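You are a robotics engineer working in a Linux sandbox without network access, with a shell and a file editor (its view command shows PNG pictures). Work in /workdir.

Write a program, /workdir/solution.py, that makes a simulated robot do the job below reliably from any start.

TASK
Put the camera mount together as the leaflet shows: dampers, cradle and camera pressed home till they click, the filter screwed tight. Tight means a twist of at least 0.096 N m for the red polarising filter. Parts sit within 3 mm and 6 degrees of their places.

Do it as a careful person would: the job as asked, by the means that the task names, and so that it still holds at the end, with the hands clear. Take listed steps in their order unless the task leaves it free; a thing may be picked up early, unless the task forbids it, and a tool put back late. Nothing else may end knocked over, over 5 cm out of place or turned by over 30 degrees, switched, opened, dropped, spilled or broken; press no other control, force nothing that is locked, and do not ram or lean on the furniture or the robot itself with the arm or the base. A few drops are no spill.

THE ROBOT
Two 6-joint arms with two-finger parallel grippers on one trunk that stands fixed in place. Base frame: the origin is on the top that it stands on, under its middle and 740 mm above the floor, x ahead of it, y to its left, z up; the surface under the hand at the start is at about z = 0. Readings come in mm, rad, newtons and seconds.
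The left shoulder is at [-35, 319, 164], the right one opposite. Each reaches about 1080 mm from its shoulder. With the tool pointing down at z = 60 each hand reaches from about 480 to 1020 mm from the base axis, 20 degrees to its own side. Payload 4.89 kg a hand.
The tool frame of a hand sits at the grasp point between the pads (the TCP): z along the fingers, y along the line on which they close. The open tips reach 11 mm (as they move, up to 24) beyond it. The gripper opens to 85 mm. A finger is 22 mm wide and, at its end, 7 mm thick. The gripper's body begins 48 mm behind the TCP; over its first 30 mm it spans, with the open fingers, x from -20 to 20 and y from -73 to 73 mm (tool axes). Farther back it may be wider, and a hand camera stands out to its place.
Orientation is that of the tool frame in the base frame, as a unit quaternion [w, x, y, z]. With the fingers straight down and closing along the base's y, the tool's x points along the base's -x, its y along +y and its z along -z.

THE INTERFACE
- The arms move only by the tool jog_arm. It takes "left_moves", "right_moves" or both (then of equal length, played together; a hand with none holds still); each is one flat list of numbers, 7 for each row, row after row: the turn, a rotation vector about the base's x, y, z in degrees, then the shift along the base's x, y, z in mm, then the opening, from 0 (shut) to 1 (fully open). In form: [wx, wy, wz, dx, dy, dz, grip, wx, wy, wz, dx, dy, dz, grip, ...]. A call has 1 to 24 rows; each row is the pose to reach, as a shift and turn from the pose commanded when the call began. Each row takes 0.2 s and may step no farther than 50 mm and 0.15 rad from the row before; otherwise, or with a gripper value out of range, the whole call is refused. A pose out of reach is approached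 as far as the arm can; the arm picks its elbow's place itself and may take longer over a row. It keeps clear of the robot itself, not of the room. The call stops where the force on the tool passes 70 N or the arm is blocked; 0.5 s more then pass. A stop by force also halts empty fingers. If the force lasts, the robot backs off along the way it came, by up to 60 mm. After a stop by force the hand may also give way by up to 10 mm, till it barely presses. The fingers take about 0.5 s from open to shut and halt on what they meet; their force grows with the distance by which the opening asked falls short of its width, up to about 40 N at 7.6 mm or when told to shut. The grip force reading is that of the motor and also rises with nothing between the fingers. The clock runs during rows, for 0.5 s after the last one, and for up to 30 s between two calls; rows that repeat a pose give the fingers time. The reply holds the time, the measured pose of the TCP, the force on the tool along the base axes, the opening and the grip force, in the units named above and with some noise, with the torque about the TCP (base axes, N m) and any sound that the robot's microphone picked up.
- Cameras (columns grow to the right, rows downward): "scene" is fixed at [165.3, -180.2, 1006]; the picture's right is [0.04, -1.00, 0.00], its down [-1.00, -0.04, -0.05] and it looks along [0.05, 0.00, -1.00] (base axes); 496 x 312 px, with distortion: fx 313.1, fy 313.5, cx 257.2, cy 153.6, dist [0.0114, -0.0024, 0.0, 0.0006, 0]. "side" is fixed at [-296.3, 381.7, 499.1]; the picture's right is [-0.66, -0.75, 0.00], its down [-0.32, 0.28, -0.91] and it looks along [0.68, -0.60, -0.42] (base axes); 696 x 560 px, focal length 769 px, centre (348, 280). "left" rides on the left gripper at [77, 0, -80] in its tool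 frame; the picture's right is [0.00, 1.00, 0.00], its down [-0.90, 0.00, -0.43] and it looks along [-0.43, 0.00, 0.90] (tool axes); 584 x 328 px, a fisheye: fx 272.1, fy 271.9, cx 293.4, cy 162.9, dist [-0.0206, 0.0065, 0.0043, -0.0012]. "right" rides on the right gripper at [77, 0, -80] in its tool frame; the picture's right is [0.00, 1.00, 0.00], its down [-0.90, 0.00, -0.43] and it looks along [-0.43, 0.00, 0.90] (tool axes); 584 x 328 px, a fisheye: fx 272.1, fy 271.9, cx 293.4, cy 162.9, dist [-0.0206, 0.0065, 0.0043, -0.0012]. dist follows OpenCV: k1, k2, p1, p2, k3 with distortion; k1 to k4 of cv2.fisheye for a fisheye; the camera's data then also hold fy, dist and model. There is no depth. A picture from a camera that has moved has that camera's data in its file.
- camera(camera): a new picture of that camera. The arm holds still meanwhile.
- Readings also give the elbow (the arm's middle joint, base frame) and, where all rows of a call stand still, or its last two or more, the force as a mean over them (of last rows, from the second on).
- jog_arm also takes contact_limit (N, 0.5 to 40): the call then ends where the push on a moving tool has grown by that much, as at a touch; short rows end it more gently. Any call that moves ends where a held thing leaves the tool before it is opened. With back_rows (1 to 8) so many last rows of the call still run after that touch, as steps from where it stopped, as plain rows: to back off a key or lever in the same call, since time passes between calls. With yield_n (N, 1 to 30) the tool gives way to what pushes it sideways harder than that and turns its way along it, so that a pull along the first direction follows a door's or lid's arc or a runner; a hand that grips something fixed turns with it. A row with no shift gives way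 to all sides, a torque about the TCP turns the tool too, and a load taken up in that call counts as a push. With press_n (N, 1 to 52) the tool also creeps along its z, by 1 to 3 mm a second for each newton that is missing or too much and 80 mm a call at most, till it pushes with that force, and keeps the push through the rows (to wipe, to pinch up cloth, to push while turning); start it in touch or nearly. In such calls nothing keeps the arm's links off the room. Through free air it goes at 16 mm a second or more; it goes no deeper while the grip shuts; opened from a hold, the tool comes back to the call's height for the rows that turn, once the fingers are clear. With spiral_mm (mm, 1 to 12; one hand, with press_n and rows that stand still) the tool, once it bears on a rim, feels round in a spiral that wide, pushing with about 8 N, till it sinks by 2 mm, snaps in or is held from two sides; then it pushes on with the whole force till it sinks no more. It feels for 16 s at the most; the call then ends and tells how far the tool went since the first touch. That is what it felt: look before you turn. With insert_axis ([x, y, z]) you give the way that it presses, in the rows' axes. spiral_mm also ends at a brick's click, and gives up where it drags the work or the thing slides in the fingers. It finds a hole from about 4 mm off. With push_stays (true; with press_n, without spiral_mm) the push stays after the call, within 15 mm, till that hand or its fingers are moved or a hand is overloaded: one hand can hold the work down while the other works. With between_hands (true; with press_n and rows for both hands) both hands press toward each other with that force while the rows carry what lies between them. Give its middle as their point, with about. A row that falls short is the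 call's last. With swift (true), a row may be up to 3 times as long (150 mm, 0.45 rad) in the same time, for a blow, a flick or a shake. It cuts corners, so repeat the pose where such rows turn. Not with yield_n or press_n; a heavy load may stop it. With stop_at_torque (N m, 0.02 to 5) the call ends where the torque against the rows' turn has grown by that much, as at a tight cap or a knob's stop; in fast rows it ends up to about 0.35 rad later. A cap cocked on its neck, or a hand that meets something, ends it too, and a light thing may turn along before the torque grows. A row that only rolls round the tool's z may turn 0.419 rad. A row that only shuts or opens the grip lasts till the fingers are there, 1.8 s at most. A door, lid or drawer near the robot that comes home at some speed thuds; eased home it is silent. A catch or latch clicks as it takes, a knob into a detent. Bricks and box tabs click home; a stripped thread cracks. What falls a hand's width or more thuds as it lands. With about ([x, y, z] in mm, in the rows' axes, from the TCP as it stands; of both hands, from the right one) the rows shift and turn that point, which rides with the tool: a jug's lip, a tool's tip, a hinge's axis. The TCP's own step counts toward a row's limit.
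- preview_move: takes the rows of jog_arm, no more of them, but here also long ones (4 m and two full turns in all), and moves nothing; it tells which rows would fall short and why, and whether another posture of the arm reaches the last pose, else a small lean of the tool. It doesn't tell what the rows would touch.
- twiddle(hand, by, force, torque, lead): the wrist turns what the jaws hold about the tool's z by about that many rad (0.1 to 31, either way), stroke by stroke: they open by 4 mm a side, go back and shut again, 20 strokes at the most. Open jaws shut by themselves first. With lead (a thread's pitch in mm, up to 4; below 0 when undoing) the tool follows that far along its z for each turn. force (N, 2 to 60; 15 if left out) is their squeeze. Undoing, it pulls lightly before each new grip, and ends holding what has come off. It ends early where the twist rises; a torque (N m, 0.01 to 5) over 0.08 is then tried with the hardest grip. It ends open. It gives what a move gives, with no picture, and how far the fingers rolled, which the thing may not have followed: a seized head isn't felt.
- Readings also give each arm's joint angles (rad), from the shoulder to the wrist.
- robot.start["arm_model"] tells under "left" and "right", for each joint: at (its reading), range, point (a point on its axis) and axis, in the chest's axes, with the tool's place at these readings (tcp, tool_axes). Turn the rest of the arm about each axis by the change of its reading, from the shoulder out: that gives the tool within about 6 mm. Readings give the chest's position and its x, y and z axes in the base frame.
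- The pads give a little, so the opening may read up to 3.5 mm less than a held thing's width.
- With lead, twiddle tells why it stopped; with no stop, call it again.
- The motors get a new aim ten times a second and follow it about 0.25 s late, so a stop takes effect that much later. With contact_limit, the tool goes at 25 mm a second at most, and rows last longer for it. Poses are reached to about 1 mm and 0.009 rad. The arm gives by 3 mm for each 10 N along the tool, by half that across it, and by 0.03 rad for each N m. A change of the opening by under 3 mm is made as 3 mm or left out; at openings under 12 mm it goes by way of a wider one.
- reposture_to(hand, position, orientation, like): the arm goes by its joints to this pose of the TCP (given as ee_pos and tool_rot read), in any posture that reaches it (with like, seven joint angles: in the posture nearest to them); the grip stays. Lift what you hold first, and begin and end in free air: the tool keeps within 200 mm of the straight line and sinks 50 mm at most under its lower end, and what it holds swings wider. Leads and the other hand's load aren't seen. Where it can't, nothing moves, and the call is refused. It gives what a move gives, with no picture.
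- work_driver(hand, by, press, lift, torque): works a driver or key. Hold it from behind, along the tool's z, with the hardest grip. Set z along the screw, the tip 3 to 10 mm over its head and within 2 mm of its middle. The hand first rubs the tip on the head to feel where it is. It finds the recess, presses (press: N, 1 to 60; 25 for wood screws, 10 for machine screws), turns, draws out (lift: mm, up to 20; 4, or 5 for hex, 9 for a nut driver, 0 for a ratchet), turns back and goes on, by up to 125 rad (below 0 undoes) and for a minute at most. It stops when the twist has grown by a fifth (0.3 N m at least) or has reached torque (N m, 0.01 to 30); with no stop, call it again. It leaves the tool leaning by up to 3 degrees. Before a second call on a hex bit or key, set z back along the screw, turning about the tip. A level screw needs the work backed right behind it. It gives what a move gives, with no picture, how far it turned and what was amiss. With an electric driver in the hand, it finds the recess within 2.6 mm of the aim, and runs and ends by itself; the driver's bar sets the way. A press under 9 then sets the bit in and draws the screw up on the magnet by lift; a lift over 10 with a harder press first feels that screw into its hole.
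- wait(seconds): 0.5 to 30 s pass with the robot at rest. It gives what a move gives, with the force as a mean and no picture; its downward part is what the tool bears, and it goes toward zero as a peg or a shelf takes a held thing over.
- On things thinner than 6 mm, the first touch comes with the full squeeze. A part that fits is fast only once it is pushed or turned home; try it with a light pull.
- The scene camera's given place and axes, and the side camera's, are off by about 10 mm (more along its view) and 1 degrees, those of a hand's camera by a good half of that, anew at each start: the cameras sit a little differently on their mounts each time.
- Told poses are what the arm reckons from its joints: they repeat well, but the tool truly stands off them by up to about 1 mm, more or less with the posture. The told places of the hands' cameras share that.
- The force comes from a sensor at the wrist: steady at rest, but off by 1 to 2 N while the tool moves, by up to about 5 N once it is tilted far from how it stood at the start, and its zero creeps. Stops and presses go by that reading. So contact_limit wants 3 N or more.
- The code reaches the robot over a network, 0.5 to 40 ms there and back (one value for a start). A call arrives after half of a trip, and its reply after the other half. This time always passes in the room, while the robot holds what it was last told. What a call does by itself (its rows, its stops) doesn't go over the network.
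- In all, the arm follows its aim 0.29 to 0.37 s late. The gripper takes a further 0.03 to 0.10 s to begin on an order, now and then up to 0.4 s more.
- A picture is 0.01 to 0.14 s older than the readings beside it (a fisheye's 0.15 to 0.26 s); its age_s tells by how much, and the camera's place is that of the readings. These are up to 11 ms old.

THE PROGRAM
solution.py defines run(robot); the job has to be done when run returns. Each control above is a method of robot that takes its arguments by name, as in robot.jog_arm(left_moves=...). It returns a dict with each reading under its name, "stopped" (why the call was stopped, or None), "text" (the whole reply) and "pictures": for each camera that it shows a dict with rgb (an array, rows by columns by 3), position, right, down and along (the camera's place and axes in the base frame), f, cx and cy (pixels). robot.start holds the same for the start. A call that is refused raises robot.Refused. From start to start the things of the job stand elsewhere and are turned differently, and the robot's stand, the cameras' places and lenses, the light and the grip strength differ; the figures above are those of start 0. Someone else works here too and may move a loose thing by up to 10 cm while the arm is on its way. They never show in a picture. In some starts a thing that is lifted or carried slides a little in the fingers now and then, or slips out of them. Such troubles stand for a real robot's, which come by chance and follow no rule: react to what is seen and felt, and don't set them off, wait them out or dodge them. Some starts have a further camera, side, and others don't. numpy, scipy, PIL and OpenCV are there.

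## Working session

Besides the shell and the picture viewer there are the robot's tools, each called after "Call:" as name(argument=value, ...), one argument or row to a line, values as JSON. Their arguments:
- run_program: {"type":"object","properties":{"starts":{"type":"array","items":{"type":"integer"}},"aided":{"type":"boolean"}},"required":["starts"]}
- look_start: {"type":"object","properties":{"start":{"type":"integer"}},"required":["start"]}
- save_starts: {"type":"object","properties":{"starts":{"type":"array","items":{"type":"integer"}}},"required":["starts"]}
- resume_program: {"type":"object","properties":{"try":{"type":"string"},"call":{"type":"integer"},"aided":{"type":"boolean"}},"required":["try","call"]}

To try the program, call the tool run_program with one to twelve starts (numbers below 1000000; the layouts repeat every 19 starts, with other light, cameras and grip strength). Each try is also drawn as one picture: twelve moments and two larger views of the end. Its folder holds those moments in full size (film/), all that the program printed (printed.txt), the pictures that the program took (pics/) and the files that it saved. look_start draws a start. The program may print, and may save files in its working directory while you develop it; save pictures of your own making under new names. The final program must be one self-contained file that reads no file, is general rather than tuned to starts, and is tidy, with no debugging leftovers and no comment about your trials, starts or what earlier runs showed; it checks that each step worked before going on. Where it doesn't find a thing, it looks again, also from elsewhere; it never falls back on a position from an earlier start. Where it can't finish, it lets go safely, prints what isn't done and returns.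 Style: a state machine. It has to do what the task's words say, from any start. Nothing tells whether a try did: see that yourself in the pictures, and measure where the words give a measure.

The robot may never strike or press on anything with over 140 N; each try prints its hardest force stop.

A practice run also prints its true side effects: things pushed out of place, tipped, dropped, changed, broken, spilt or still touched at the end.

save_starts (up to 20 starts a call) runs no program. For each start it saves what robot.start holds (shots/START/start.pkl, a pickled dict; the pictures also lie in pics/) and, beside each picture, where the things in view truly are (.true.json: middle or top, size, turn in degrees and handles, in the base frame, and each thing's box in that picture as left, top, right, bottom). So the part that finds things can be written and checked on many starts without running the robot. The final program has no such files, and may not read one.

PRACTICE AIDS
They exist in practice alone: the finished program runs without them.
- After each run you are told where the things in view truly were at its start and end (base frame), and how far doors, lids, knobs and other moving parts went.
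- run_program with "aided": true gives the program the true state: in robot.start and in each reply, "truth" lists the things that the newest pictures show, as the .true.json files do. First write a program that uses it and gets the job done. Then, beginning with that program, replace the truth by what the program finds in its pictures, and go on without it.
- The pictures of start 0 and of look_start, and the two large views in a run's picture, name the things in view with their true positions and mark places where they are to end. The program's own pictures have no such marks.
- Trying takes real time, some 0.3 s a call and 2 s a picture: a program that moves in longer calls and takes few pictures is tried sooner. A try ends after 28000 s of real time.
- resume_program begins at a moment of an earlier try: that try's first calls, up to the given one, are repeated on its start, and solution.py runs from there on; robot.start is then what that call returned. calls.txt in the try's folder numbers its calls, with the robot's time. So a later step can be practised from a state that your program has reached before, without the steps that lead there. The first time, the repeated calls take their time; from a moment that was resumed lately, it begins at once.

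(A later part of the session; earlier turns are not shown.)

View /tmp/chk1000.png

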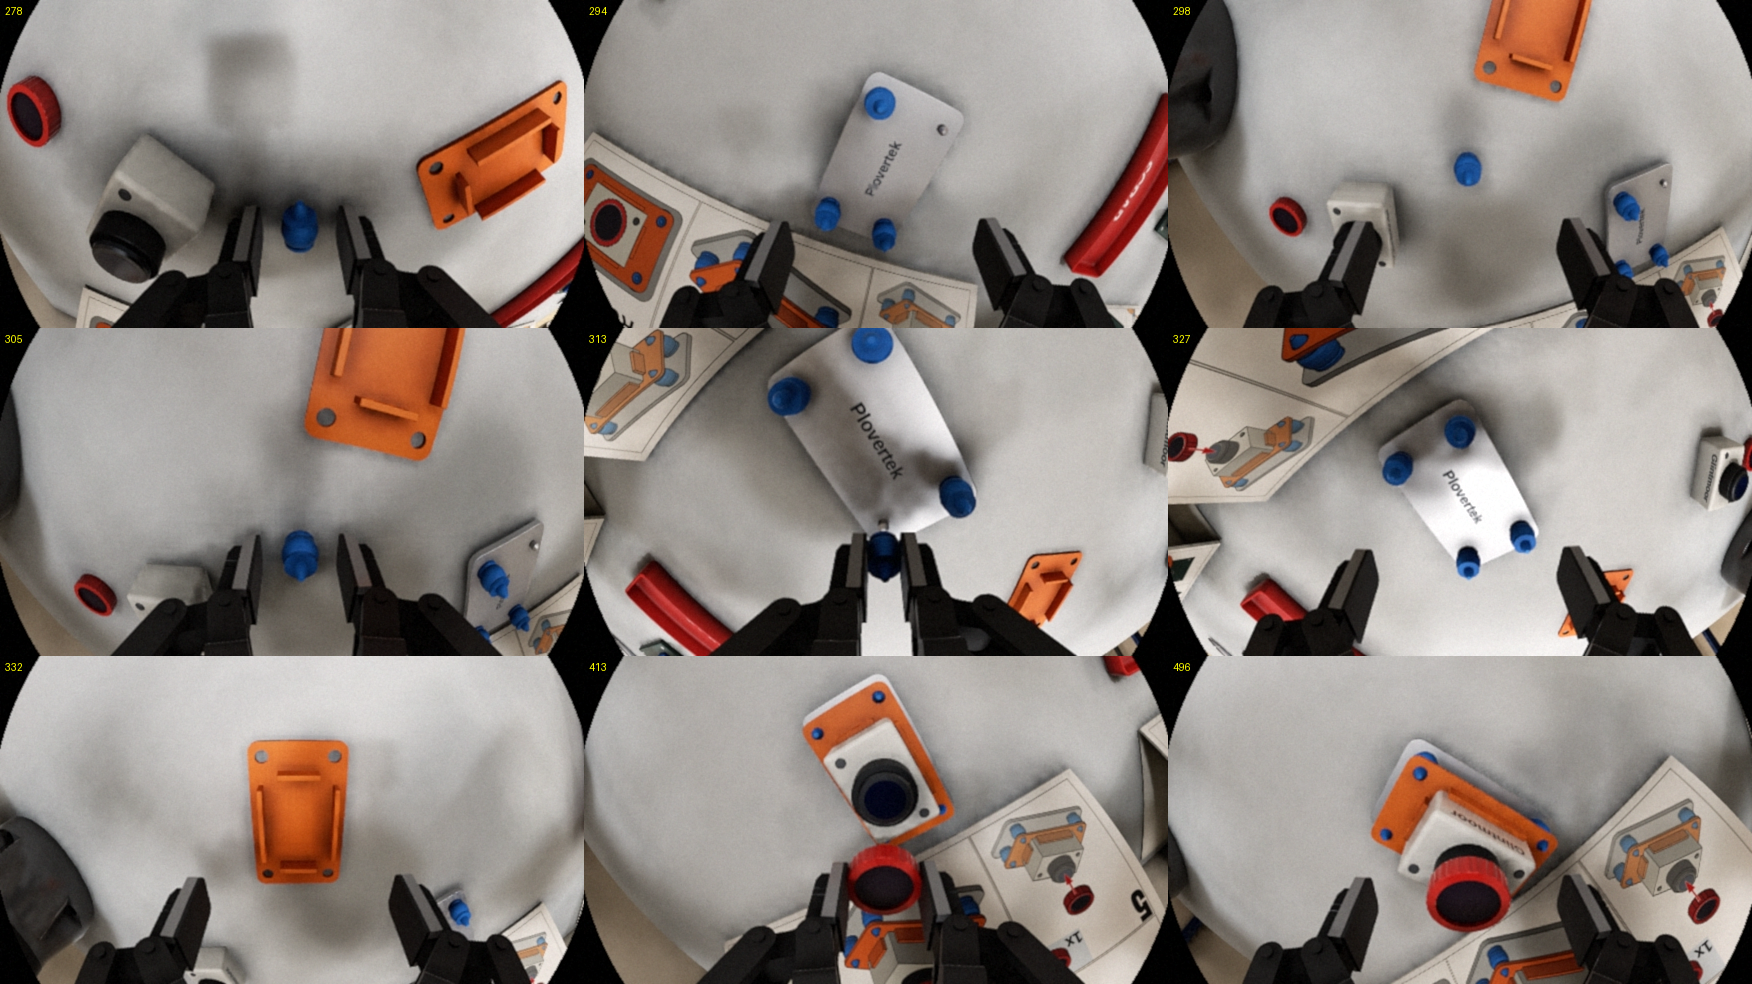

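```bash
cd /workdir; sed -n 1,560p solution.py
```

```text
"""Puts the camera mount together: four dampers on the plate, then cradle, camera and filter.

The left arm does the work and sees with its hand camera; the right arm stands aside and only
fetches what the left one cannot reach.  Lengths are in mm, headings and tilts in degrees.
"""
import contextlib
import copy
import itertools
from collections import Counter, namedtuple

import cv2
import numpy as np
from scipy.ndimage import binary_erosion, gaussian_filter1d, gaussian_gradient_magnitude
from scipy.optimize import least_squares
from scipy.spatial.transform import Rotation

norm = np.linalg.norm
UP = np.array([0., 0., 1.])


# ---------------------------------------------------------------- poses

def turn(axis, degrees):
    return Rotation.from_euler(axis, degrees, degrees=True).as_matrix()


def heading(degrees):
    return np.array([np.cos(np.radians(degrees)), np.sin(np.radians(degrees)), 0.])


def bearing(vector):
    return np.degrees(np.arctan2(vector[1], vector[0]))


def apart(a, b):
    """Distance of two points as seen from above."""
    return float(np.hypot(a[0] - b[0], a[1] - b[1]))


class Pose:
    """A frame: its origin p and its axes, the columns of R."""

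    def __init__(self, p, R=np.eye(3)):
        self.p, self.R = np.array(p, float), R

    def __matmul__(self, other):
        return Pose(self.p + self.R @ other.p, self.R @ other.R)

    def __add__(self, shift):
        return Pose(self.p + shift, self.R)

    def __call__(self, points):
        return np.asarray(points, float) @ self.R.T + self.p

    def inverse(self):
        return Pose(-self.R.T @ self.p, self.R.T)

    def turned(self, degrees):
        return Pose(self.p, self.R @ turn('z', degrees))

    @property
    def yaw(self):
        return bearing(self.R[:, 0])

    @property
    def slant(self):
        return np.degrees(np.arccos(np.clip(self.R[2, 2], -1, 1)))

    @property
    def pitch(self):
        """How far it is tipped over toward its x, from 0 to 360."""
        return np.degrees(np.arctan2(-self.R[2, 0], self.R[2, 2])) % 360


def hand_axes(side, tilt=0.):
    """Fingers down, the camera on that side, and the wrist leaning toward the camera by tilt."""
    return turn('z', side) @ turn('y', tilt) @ np.diag([1., -1., -1.])


# ---------------------------------------------------------------- the parts, each from the middle of its underside

def rings(profile, x=0., y=0.):
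    """Points on a round body; the profile lists (radius, height)."""
    a = (np.arange(32) + .5) * np.pi / 16
    return np.vstack([np.c_[x + r * np.cos(a), y + r * np.sin(a), z + 0 * a] for r, z in profile])


def block(length, width, corner, heights, x=0., y=0.):
    """Points on a block with rounded upright edges."""
    ring = rings([(corner, z) for z in heights])
    ring[:, :2] += np.sign(ring[:, :2]) * [length / 2 - corner, width / 2 - corner] + [x, y]
    return ring


# An outline is a union of convex pieces, hidden in places by the layers over or under it.  In its channel it
# is higher than its surroundings (sign 1), lower (-1) or either (0).  A part's outlines are listed from below.
Outline = namedtuple('Outline', 'channel pieces sign over under', defaults=[1, (), ()])
PINS = [(41., 21.), (41., -21.), (-41., -21.), (-41., 21.)]
PLATE_TOP = 9.
OUTLINES = {
    'plate': [Outline('light', [block(112, 66, 7, [PLATE_TOP])], 0)],
    'damper': [Outline('blue', [rings([(7.5, 0), (7.5, 2)]), rings([(7.5, 16), (7.5, 18)]),
                                rings([(6.8, 3), (8, 6), (8.4, 9), (8, 12), (6.8, 15)]),
                                rings([(3.4, 18), (3.4, 21), (1, 26)])])],
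    'cradle': [Outline('orange', [block(100, 58, 6, [0, 3])]
                       + [block(48, 3, .3, [3, 14], y=y) for y in (-22, 22)]
                       + [block(3, 24, .3, [3, 14], x=x) for x in (-31, 31)]),
               Outline('orange', [rings([(3.4, 1.5)], x, y) for x, y in PINS], -1)],
    'camera': [Outline('light', [block(57, 39.5, 3, [0, 29.5])], 0),
               Outline('dark', [rings([(2.7, 30)], s * 23, s * 11.3) for s in (-1, 1)]),
               Outline('dark', [rings([(16, 30), (16, 41)]), rings([(12, 41), (12, 46)])])],
    'filter': [Outline('red', [rings([(17.3, 0), (17.3, 11)])]),
               Outline('red', [rings([(13, 11)])], -1)],
}

# What the hand has to keep clear of: upright blocks with length, width, corner radius, height, x and y.
SOLIDS = {
    'plate': [(112, 66, 7, PLATE_TOP, 0, 0)] + [(8, 8, 4, 16, *pin) for pin in PINS],
    'damper': [(17, 17, 8.5, 18, 0, 0), (8, 8, 4, 26, 0, 0)],
    'cradle': [(100, 58, 6, 3, 0, 0)] + [(48, 3, 0, 14, 0, y) for y in (-22, 22)]
    + [(3, 24, 0, 14, x, 0) for x in (-31, 31)],
    'camera': [(58, 40, 3, 30, 0, 0), (32, 32, 16, 46, 0, 0)],
    'filter': [(35, 35, 17.5, 11, 0, 0)],
}

# How a part is handled: its size; the widths the fingers close on (the usual one first), how far they open
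# for it and the height of their tips on it; the headings at which it looks alike; the height of its seat, how
# far above that it first touches, the push that sends it home, and how far the hand steps back to see the seat.
Kind = namedtuple('Kind', 'size widths opening tips alike seat lead push step_back')
ROUND = range(0, 360, 15)
KINDS = {
    'plate': Kind((112, 66, 16), [66], 85, 1.5, (0, 180), 0, 0, 0, 0),
    'damper': Kind((17, 17, 26), [17], 36, 4.5, ROUND, PLATE_TOP, 7, 25, 0),
    'cradle': Kind((100, 58, 14), [47, 65], 68, 5.5, (0, 180), 27, 8, 34, 45),
    'camera': Kind((58, 40, 46), [40, 58], 64, 15, (0, 180), 30, 11, 32, 20),
    'filter': Kind((35, 35, 11), [34], 55, 2.5, ROUND, 72.5, 3.5, 10, 35),
}
STEPS = [('damper', pin) for pin in PINS] + [(kind, (0., 0.)) for kind in ('cradle', 'camera', 'filter')]
LYING = Pose([-9, 0, 8.4], turn('y', 90))      # a damper on its side
UPSIDE_DOWN = 112                              # the slant from which a part counts as that
FLIPPED = Pose([0, 0, 11], turn('y', 180))     # the filter upside down


class Part:
    """A part, where it is, and the parts mounted on it (with their poses in its frame)."""

    def __init__(self, kind, pose=None, riders=()):
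        self.kind, self.pose, self.riders = kind, pose, list(riders)

    @property
    def lying(self):
        return self.kind not in ('plate', 'cradle') and self.pose.slant > 38

    @property
    def middle(self):
        return self.pose([0, 0, KINDS[self.kind].size[2] * .4])

    def members(self):
        return [Part(self.kind, self.pose)] + [Part(r.kind, self.pose @ r.pose) for r in self.riders]

    @property
    def cradled(self):
        return any(rider.kind == 'cradle' for rider in self.riders)

    def outlines(self, *covers):
        """Its outlines and its riders', but for those under the cradle."""
        members = self.riders[len(PINS):] if self.cradled else [Part(self.kind, Pose([0, 0, 0]))] + self.riders
        layers = [o._replace(pieces=[m.pose(piece) for piece in o.pieces]) for m in members for o in OUTLINES[m.kind]]
        solids = [np.vstack(layer.pieces) for layer in layers] + list(covers)
        return [layer._replace(over=solids[k + 1:], under=solids[:k]) for k, layer in enumerate(layers)]

    def surface(self):
        """Points on the outside of the part and its riders."""
        return np.vstack([m.pose(piece) for m in self.members() for o in OUTLINES[m.kind] for piece in o.pieces])

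    def points(self):
        """A lattice that fills the part and its riders."""
        length, width, height = KINDS[self.kind].size
        spans = (-length / 2, length / 2), (-width / 2, width / 2), (0, height)
        own = self.pose(list(itertools.product(*(np.linspace(a, b, int((b - a) / 16) + 2) for a, b in spans))))
        return np.vstack([own] + [member.points() for member in self.members()[1:]])


# ---------------------------------------------------------------- pictures

class View:
    """A hand camera's picture, with the camera's place corrected by its error on the mount."""

    def __init__(self, picture, tool, gap, error):
        self.rgb, self.tool, self.gap = picture['rgb'], tool, gap
        u, _, vt = np.linalg.svd(np.c_[picture['right'], picture['down'], picture['along']])
        self.told = Pose(picture['position'], u @ vt)
        self.dist = picture['dist']
        self.focal = np.array([picture['f'], picture['fy']])
        self.centre = np.array([picture['cx'], picture['cy']])
        self.correct(error)
        self.split_colours()
        self.mask_fingers()

    def correct(self, error):
        self.pose = self.told @ Pose(error[:3], Rotation.from_rotvec(error[3:]).as_matrix())

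    def split_colours(self):
        """Channels in which the parts stand out, scaled so that the grey table is white."""
        height, width = self.rgb.shape[:2]
        middle = self.rgb[:height * 3 // 5, width // 4:-width // 4].reshape(-1, 3).astype(np.float32)
        grey = middle[(np.ptp(middle, axis=1) < .3 * middle.max(1)) & (middle.max(1) > 50)]
        table = np.median(grey if len(grey) else middle + 1, axis=0)
        r, g, b = cv2.split(cv2.GaussianBlur(self.rgb / table, (0, 0), .6))
        light = (r + g + b) / 3
        warm = (r - b) / (r + b + .3)
        yellow = (g - b) / np.maximum(r - b, .05)
        self.mask = {'blue': warm < -.3,
                     'orange': (warm > .28) & (yellow > .13) & (yellow < .65),
                     'red': (warm > .28) & (yellow <= .13),
                     'dark': np.maximum(np.maximum(r, g), b) < .4,
                     'table': (abs(warm) < .1) & (light > .4)}
        self.channel = {'blue': 1.3 * b - 1.8 * r, 'orange': 1.2 * r - 1.5 * b, 'red': 1.3 * r - 1.6 * g,
                        'dark': -1.3 * np.maximum(r, g), 'light': 4 * np.log(light + .1)}
        fine, coarse = (gaussian_gradient_magnitude(self.channel['light'], size) for size in (1, 3))
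        self.mask['creased'] = (fine - coarse > .03) & binary_erosion(self.mask['table'], iterations=4)

    def mask_fingers(self):
        half, tip = self.gap / 2, finger_reach(self.gap)
        pad = [(11, half + y, tip - z) for y, z in ((0, 0), (7, 0), (13, 6), (14, 38), (0, 38))]
        links = [(14, half - 1, tip - 33), (14, half + 28, tip - 35), (20, 16, -75), (20, 75, -75)]
        self.hidden = np.zeros(self.rgb.shape[:2], np.uint8)
        for piece, side in itertools.product((pad, links), (-1, 1)):
            self.hide(self.tool(np.vstack([np.array(piece) * [face, side, 1] for face in (-1, 1)])))

    def hide(self, points):
        """Leaves the convex body with these corners out of the picture."""
        body = cv2.fillConvexPoly(0 * self.hidden, cv2.convexHull(self.pixels(points).round().astype(np.int32)), 1)
        self.hidden = self.hidden | cv2.dilate(body, np.ones((5, 5), np.uint8))

    def without(self, parts):
        view = copy.copy(self)
        for part in parts:
            view.hide(part.surface())
        return view

    def bend(self, angle):
        return angle * np.polyval([*self.dist[::-1], 1.], angle * angle)

    def pixels(self, points):
        v = (np.asarray(points, float) - self.pose.p) @ self.pose.R
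        r = np.hypot(v[..., 0], v[..., 1]) + 1e-9
        angle = np.minimum(np.arctan2(r, v[..., 2]), 1.5)
        return v[..., :2] * (self.bend(angle) / r)[..., None] * self.focal + self.centre

    def rays(self, pixels):
        d = (pixels - self.centre) / self.focal
        r = norm(d, axis=-1) + 1e-9
        angle = r
        for _ in range(5):
            angle = angle + r - self.bend(angle)
        return np.concatenate([d * (np.sin(angle) / r)[..., None], np.cos(angle)[..., None]], -1) @ self.pose.R.T

    def cast(self, points, height):
        """Where the rays through these points meet the level plane at that height."""
        v = points - self.pose.p
        return self.pose.p + v * ((height - self.pose.p[2]) / v[..., 2:])

    def sample(self, image, points):
        """The image's values where a 2-d array of points appears; NaN outside the picture."""
        if not points.size:
            return points[..., 0]
        uv = self.pixels(points).astype(np.float32)
        values = cv2.remap(image.astype(np.float32), uv[..., 0], uv[..., 1], cv2.INTER_LINEAR, borderValue=np.nan)
        return np.where(norm(uv - self.centre, axis=-1) < 285, values, np.nan)

    def shows(self, point):
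        """Whether the point and what lies close around it are in the picture and clear of the fingers."""
        return bool(np.all(self.sample(self.hidden, (point + rings([(15, 0)]))[None]) == 0))


def match_features(views):
    """Points that two views both show: (view, view, pixels in one, pixels in the other)."""
    sift, features = cv2.SIFT_create(contrastThreshold=.02, enable_precise_upscale=True), []
    for view in views:
        usable = cv2.circle(np.zeros_like(view.hidden), tuple(view.centre.astype(int).tolist()), 265, 1, -1)
        usable[cv2.dilate(view.hidden, np.ones((35, 35), np.uint8)) > 0] = 0
        points, descriptors = sift.detectAndCompute(cv2.cvtColor(view.rgb, cv2.COLOR_RGB2GRAY), usable)
        small = [k for k, point in enumerate(points) if point.size < 9]
        if len(small) > 2:
            features.append((view, np.array([points[k].pt for k in small]), descriptors[small]))
    matches = []
    for (a, at_a, look_a), (b, at_b, look_b) in itertools.combinations(features, 2):
        pairs = [m for m, n in cv2.BFMatcher().knnMatch(look_a, look_b, k=2) if m.distance < .75 * n.distance]
        matches.append((a, b, at_a[[m.queryIdx for m in pairs]], at_b[[m.trainIdx for m in pairs]]))
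    return matches


def triangulate(matches):
    """For each match: by how many pixels its rays miss each other, where they meet, and whether that is sound."""
    results = []
    for a, b, at_a, at_b in matches:
        ray_a, ray_b, base = a.rays(at_a), b.rays(at_b), b.pose.p - a.pose.p
        across = np.cross(ray_a, ray_b)
        sine = norm(across, axis=1) + 1e-9
        far_a, far_b = ((np.cross(base, ray) * across).sum(1) / sine ** 2 for ray in (ray_b, ray_a))
        results.append((a.focal[0] * (across @ base) / sine / np.hypot(far_a, far_b), a.pose.p + ray_a * far_a[:, None],
                        (sine > .08) & (np.minimum(far_a, far_b) > 60) & (np.maximum(far_a, far_b) < 900)))
    return [np.concatenate(column) for column in zip(*results)]


def calibrate(views):
    """Finds the camera's error on its mount.  Returns it with the points in space that bear it out."""
    matches = match_features(views)

    def rays_with(error):
        for view in views:
            view.correct(error)
        return triangulate(matches)

    error = np.zeros(6)
    for gate, softness in ((15, 3), (4, 1), (2, .5)):
        miss, _, sound = rays_with(error)
        used = sound & (abs(miss) < gate)
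        error = least_squares(lambda e: np.r_[rays_with(e)[0][used], e[:3] / 20, e[3:] / .04], error,
                              loss='soft_l1', f_scale=softness, x_scale=[1, 1, 1, .003, .003, .003]).x
    miss, points, sound = rays_with(error)
    for view in views:
        view.mask_fingers()
    return error, points[sound & (abs(miss) < 1)]


class Leaflet:
    """The leaning board behind the parts, fitted to the points seen on it."""
    HEIGHT = 280

    def __init__(self, points):
        points = points[(points[:, 2] > 15) & (points[:, 2] < self.HEIGHT)]
        self.points = points[:0]
        for a, b, c in np.random.default_rng(0).choice(points, (1500, 3)) if len(points) else ():
            normal = np.cross(b - a, c - a)
            if abs(normal[0]) > .6 * norm(normal):
                near = abs((points - a) @ normal) < 3 * norm(normal)
                if near.sum() > len(self.points):
                    self.points = points[near]
        self.found = len(self.points) >= 25
        if self.found:
            self.middle = self.points.mean(0)
            normal = np.linalg.svd(self.points - self.middle)[2][2]
            self.normal = -normal * np.sign(normal[0])
            self.right_end = np.percentile(self.points[:, 1], 2) - 60

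    def distance(self, points):
        return np.maximum((points - self.middle) @ self.normal,
                          np.maximum(points[..., 2] - self.HEIGHT, self.right_end - points[..., 1]))


# ---------------------------------------------------------------- fitting a part's outline to pictures

def silhouette(view, outline, pose, height, spacing):
    """Points of the part (in its own frame) that form its outline in a view, and their outward directions."""
    hulls, points, normals, owners = [], [], [], []
    eye = pose.inverse()(view.pose.p)[2]
    covers = [cover for cover in outline.over if eye > cover[:, 2].min()]
    covers += [cover for cover in outline.under if eye < cover[:, 2].max()]
    for k, piece in enumerate([*outline.pieces, *covers]):
        flat = view.cast(pose(piece), height)[:, :2]
        order = cv2.convexHull(flat.astype(np.float32), returnPoints=False)[:, 0]
        order = np.r_[order, order[0]]
        sides = np.diff(flat[order], axis=0)
        lengths = norm(sides, axis=1) + 1e-9
        outward = sides[:, ::-1] * [1, -1] / lengths[:, None]
        hulls.append((flat[order[:-1]], outward))
        ends = np.r_[0, np.cumsum(lengths)]
        along = np.linspace(0, ends[-1], int(np.clip(ends[-1] / spacing, 6, 600)), endpoint=False)
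        points.append(np.stack([np.interp(along, ends, piece[order, i]) for i in range(3)], 1))
        normals.append(outward[np.searchsorted(ends, along, 'right') - 1])
        owners.append(np.full(len(along), k))
    points, normals, owners = np.vstack(points), np.vstack(normals), np.concatenate(owners)
    flat = view.cast(pose(points), height)[:, :2]
    shown = owners < len(outline.pieces)
    for k, (corners, outward) in enumerate(hulls):
        shown &= (owners == k) | ((flat @ outward.T - (corners * outward).sum(1)).max(1) > 0)
    return points[shown], np.c_[normals, np.zeros(len(normals))][shown]


Edges = namedtuple('Edges', 'view height pixel points normals found weight')


def find_edges(view, outline, pose, reach):
    """Seeks the outline's edge in the picture, up to reach mm (and 2 pixels at least) to either side."""
    middle = pose(np.vstack(outline.pieces).mean(0))
    pixel = norm(middle - view.pose.p) / view.focal[0]
    points, normals = silhouette(view, outline, pose, middle[2], 2.5 * pixel)
    flat = view.cast(pose(points), middle[2])
    count = int(2 * max(2, reach / pixel)) + 2
    offsets = np.arange(-count, count + 1) * pixel / 2
    across = flat[:, None] + normals[:, None] * offsets[:, None]
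    profile = view.sample(view.channel[outline.channel], across)
    slope = -2 * gaussian_filter1d(np.nan_to_num(profile), 1.2, order=1, mode='nearest')
    slope = slope * outline.sign if outline.sign else np.maximum(slope, -.8 * slope)
    best = 1 + np.argmax((slope * (1 - .5 * (offsets / offsets[-1]) ** 2))[:, 1:-1], axis=1)
    before, peak, after = (slope[np.arange(len(best)), best + k] for k in (-1, 0, 1))
    shift = np.clip((before - after) / np.minimum(2 * (before - 2 * peak + after), -1e-6), -.5, .5)
    found = flat + normals * (offsets[best] + shift * pixel / 2)[:, None]
    weight = np.clip(peak / .06 - .4, 0, 1)
    weight[np.isnan(profile).any(1)] = np.nan
    weight[view.sample(view.hidden, found[:, None])[:, 0] > 0] = np.nan
    seen = ~np.isnan(weight)
    return Edges(view, middle[2], pixel, points[seen], normals[seen], found[seen], weight[seen]), len(points)


def misfit(edges, pose):
    """How far, in pixels, each edge that was found lies from the outline of the part in that pose."""
    return np.concatenate([((e.found - e.view.cast(pose(e.points), e.height)) * e.normals).sum(1) / e.pixel
                           for e in edges])


Fit = namedtuple('Fit', 'pose score shown evidence')
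ON_TABLE = (20, 20, 0, 0, 0, .5)
ANYHOW = (20, 20, 15, .4, .4, .4)


def fit(views, outlines, start, slack=ON_TABLE, axes=np.eye(3), reaches=(4, 2, 1, 1)):
    """Moves the part from start until its outlines lie on the pictures' edges.

    slack tells how far it may well be off: in mm along the axes, then in rad about them.  The score is
    the share of the visible outline that is borne out, shown is the share of it that is visible, and
    evidence weighs fits against each other.
    """
    free = np.diag(np.array(slack, float))[np.array(slack) > 0]

    def moved(amounts):
        step = amounts @ free
        return Pose(start.p + axes @ step[:3], Rotation.from_rotvec(axes @ step[3:]).as_matrix() @ start.R)

    amounts = np.zeros(len(free))
    for reach in reaches:
        edges, counts = zip(*(find_edges(v, o, moved(amounts), reach) for v in views for o in outlines))
        weight = np.concatenate([e.weight for e in edges])
        if weight.sum() < 8:
            return Fit(start, 0., 0., -np.inf)
        miss = misfit(edges, moved(amounts))
        slopes = np.stack([(miss - misfit(edges, moved(amounts + d))) / 1e-3 for d in np.eye(len(free)) * 1e-3], 1)
        step = np.zeros(len(free))
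        for scale in (reach * 2, reach, reach * .6, reach * .6):
            trust = weight / (1 + ((miss - slopes @ step) / scale) ** 2) ** 2
            weighted = slopes.T * trust
            step = np.linalg.solve(weighted @ slopes + np.eye(len(free)), weighted @ miss - amounts)
        amounts = amounts + step
    support = weight * np.exp(-(misfit(edges, moved(amounts)) / 1.2) ** 2)
    return Fit(moved(amounts), support.mean(), len(weight) / sum(counts), (support - .3).sum())


# ---------------------------------------------------------------- searching the table

CELL = 1.5
WORK_AREA = (0., 600., -580., 210.)

# What gives a part away from above: the map it shows in, at which height, its marks there, and the headings
# to try.  A find has to reach the score when its outline is fitted, and a colourless part has to be plain at
# the points given.
Clue = namedtuple('Clue', 'map height marks headings score plain', defaults=[None])
CLUES = {
    'plate': Clue('detail', PLATE_TOP, [block(42, 6, 1, [0])] + [rings([(3.5, 0)], *pin) for pin in PINS]
                  + [block(90, 1, .1, [0], y=y) for y in (-35.5, 35.5)]
                  + [block(1, 50, .1, [0], x=x) for x in (-58.5, 58.5)], range(0, 180, 4), .45,
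                  rings([(r, PLATE_TOP) for r in (8, 16, 24)])),
    'damper': Clue('blue', 10, [rings([(9, 0)])], [0], .5),
    'cradle': Clue('orange', 3, [block(100, 58, 6, [0])], range(0, 180, 6), .45),
    'camera': Clue('dark', 38, [rings([(16, 0)])], [0], .45, block(52, 35, 3, [4, 26])),
    'filter': Clue('red', 8, [rings([(2.5, 0)], *15 * heading(a)[:2]) for a in range(0, 360, 10)], [0], .42),
}
# A toppled part is a mere blob: its map, height and radius, and the ways in which it can rest (spin, slant).
TOPPLED = {'camera': ('creased', 33, 18, [(0, 90), (90, 90), (0, 137), (0, 180)]), 'filter': ('red', 20, 8, [(0, 90)])}


def top_view(views, leaflet, name, height):
    """One of the views' maps laid on the level plane at that height, averaged over the views."""
    x, y = np.meshgrid(np.arange(*WORK_AREA[:2], CELL), np.arange(*WORK_AREA[2:], CELL))
    plane = np.dstack([x, y, height + 0 * x])
    total, count = np.zeros(x.shape, np.float32), np.zeros(x.shape, np.float32)
    for view in views:
        if name == 'detail':
            light = np.nan_to_num(view.sample(cv2.GaussianBlur(view.channel['light'], (0, 0), .6), plane))
            layer = np.minimum(cv2.morphologyEx(light, cv2.MORPH_BLACKHAT, np.ones((7, 7), np.uint8)), 1)
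        else:
            layer = np.nan_to_num(view.sample(view.mask[name], plane))
        weight = (view.sample(view.hidden, plane) == 0) / norm(plane - view.pose.p, axis=2) ** 2 * 1e5
        total += layer * weight
        count += weight
    return np.where(leaflet.distance(plane) > 3, total / (count + 1e-3), 0), plane


def peaks(image, least, count):
    """The image's highest peaks, the highest first."""
    tops = np.argwhere((image == cv2.dilate(image, np.ones((15, 15), np.uint8))) & (image > least))
    return sorted(map(tuple, tops), key=lambda at: -image[at])[:count]


def distinct(things, place, distance):
    """The things that are not that near to an earlier one."""
    return [a for k, a in enumerate(things) if all(apart(place(a), place(b)) > distance for b in things[:k])]


def hollow(views, pose):
    """Whether a filter shows its threaded side: the far inner wall is red where the glass would be grey."""
    red = bright = 0.
    for view in views:
        eye = pose.inverse()(view.pose.p) - 11 * UP
        if .4 * eye[2] < norm(eye[:2]) < 3 * eye[2] and norm(eye) < 230:
            wall = pose([[13 * heading(bearing(-eye) + a) + z * UP for a in range(-40, 41, 5)] for z in (4, 5, 6)])
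            red += np.nansum(view.sample(view.channel['red'], wall)) / wall[..., 0].size
            bright += .01 - np.nansum(view.sample(view.channel['dark'], wall)) / wall[..., 0].size
    return red > .45 * bright


class Search:
    """A search of the views for parts like that one, on the table or on the plate."""

    def __init__(self, views, leaflet, part, plate=None):
        self.views, self.leaflet, self.part, self.plate = views, leaflet, part, plate
        self.clue = CLUES['cradle' if part.cradled else part.kind]
        self.height = self.clue.height + KINDS['cradle'].seat * part.cradled
        self.on_table = 1
        if self.clue.plain is not None:
            self.on_table = np.minimum(cv2.blur(top_view(views, leaflet, 'table', 0)[0], (75, 75)) / .65, 1) ** 2

    def places(self, height):
        """How well, and where, the marks match at that height; the best place first."""
        clue = self.clue
        image, plane = top_view(self.views, self.leaflet, clue.map, height)
        half = int((max(norm(mark, axis=1).max() for mark in clue.marks) + 5) / CELL)
        padded = cv2.copyMakeBorder(image, half, half, half, half, cv2.BORDER_REFLECT_101)
        matches = []
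        for yaw in clue.headings:
            pattern = np.zeros((2 * half + 1,) * 2, np.float32)
            for mark in clue.marks:
                corners = ((mark @ turn('z', yaw).T)[:, :2] / CELL + half) * 16
                cv2.fillConvexPoly(pattern, cv2.convexHull(corners.astype(np.int32)), 1, shift=4)
            pattern -= pattern.mean()
            matches.append(cv2.matchTemplate(padded, pattern / np.sqrt((pattern ** 2).sum()), cv2.TM_CCORR))
        variance = cv2.blur(image ** 2, pattern.shape) - cv2.blur(image, pattern.shape) ** 2
        best = np.max(matches, 0) / np.sqrt((variance + .005) * pattern.size) * self.on_table
        which = np.argmax(matches, 0)
        return [(best[at], Pose(plane[at], turn('z', clue.headings[which[at]]))) for at in peaks(best, .2, 8)]

    def level_guesses(self):
        """For each likely place, the poses in which the part is laid out or set down."""
        kind = self.part.kind
        for _, marks in self.places(self.height):
            on_plate = bool(self.plate) and np.all(abs(self.plate.inverse()(marks.p)[:2]) < (57, 34))
            place = Pose([*marks.p[:2], PLATE_TOP * on_plate], marks.R)
            yaws = (0, 180) if self.part.riders else range(0, 180, 15) if kind == 'camera' else [0]
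            lying = range(0, 360, 45) if kind == 'damper' else []
            yield [place.turned(yaw) for yaw in yaws] + [place.turned(yaw) @ LYING for yaw in lying]

    def toppled_guesses(self):
        """For each likely place, the poses in which the part rests there after toppling."""
        name, height, radius, rests = TOPPLED[self.part.kind]
        rests = [Part(self.part.kind, Pose([0, 0, 0], turn('y', slant)).turned(spin)) for spin, slant in rests]
        rests = [rest.pose + [-rest.middle[0], 0, -rest.surface()[:, 2].min()] for rest in rests]
        image, plane = top_view(self.views, self.leaflet, name, height)
        image = np.minimum(image, .25) * (self.leaflet.distance(plane) > 25)
        blob, around = (cv2.GaussianBlur(image, (0, 0), size * radius / CELL) for size in (1, 2.5))
```

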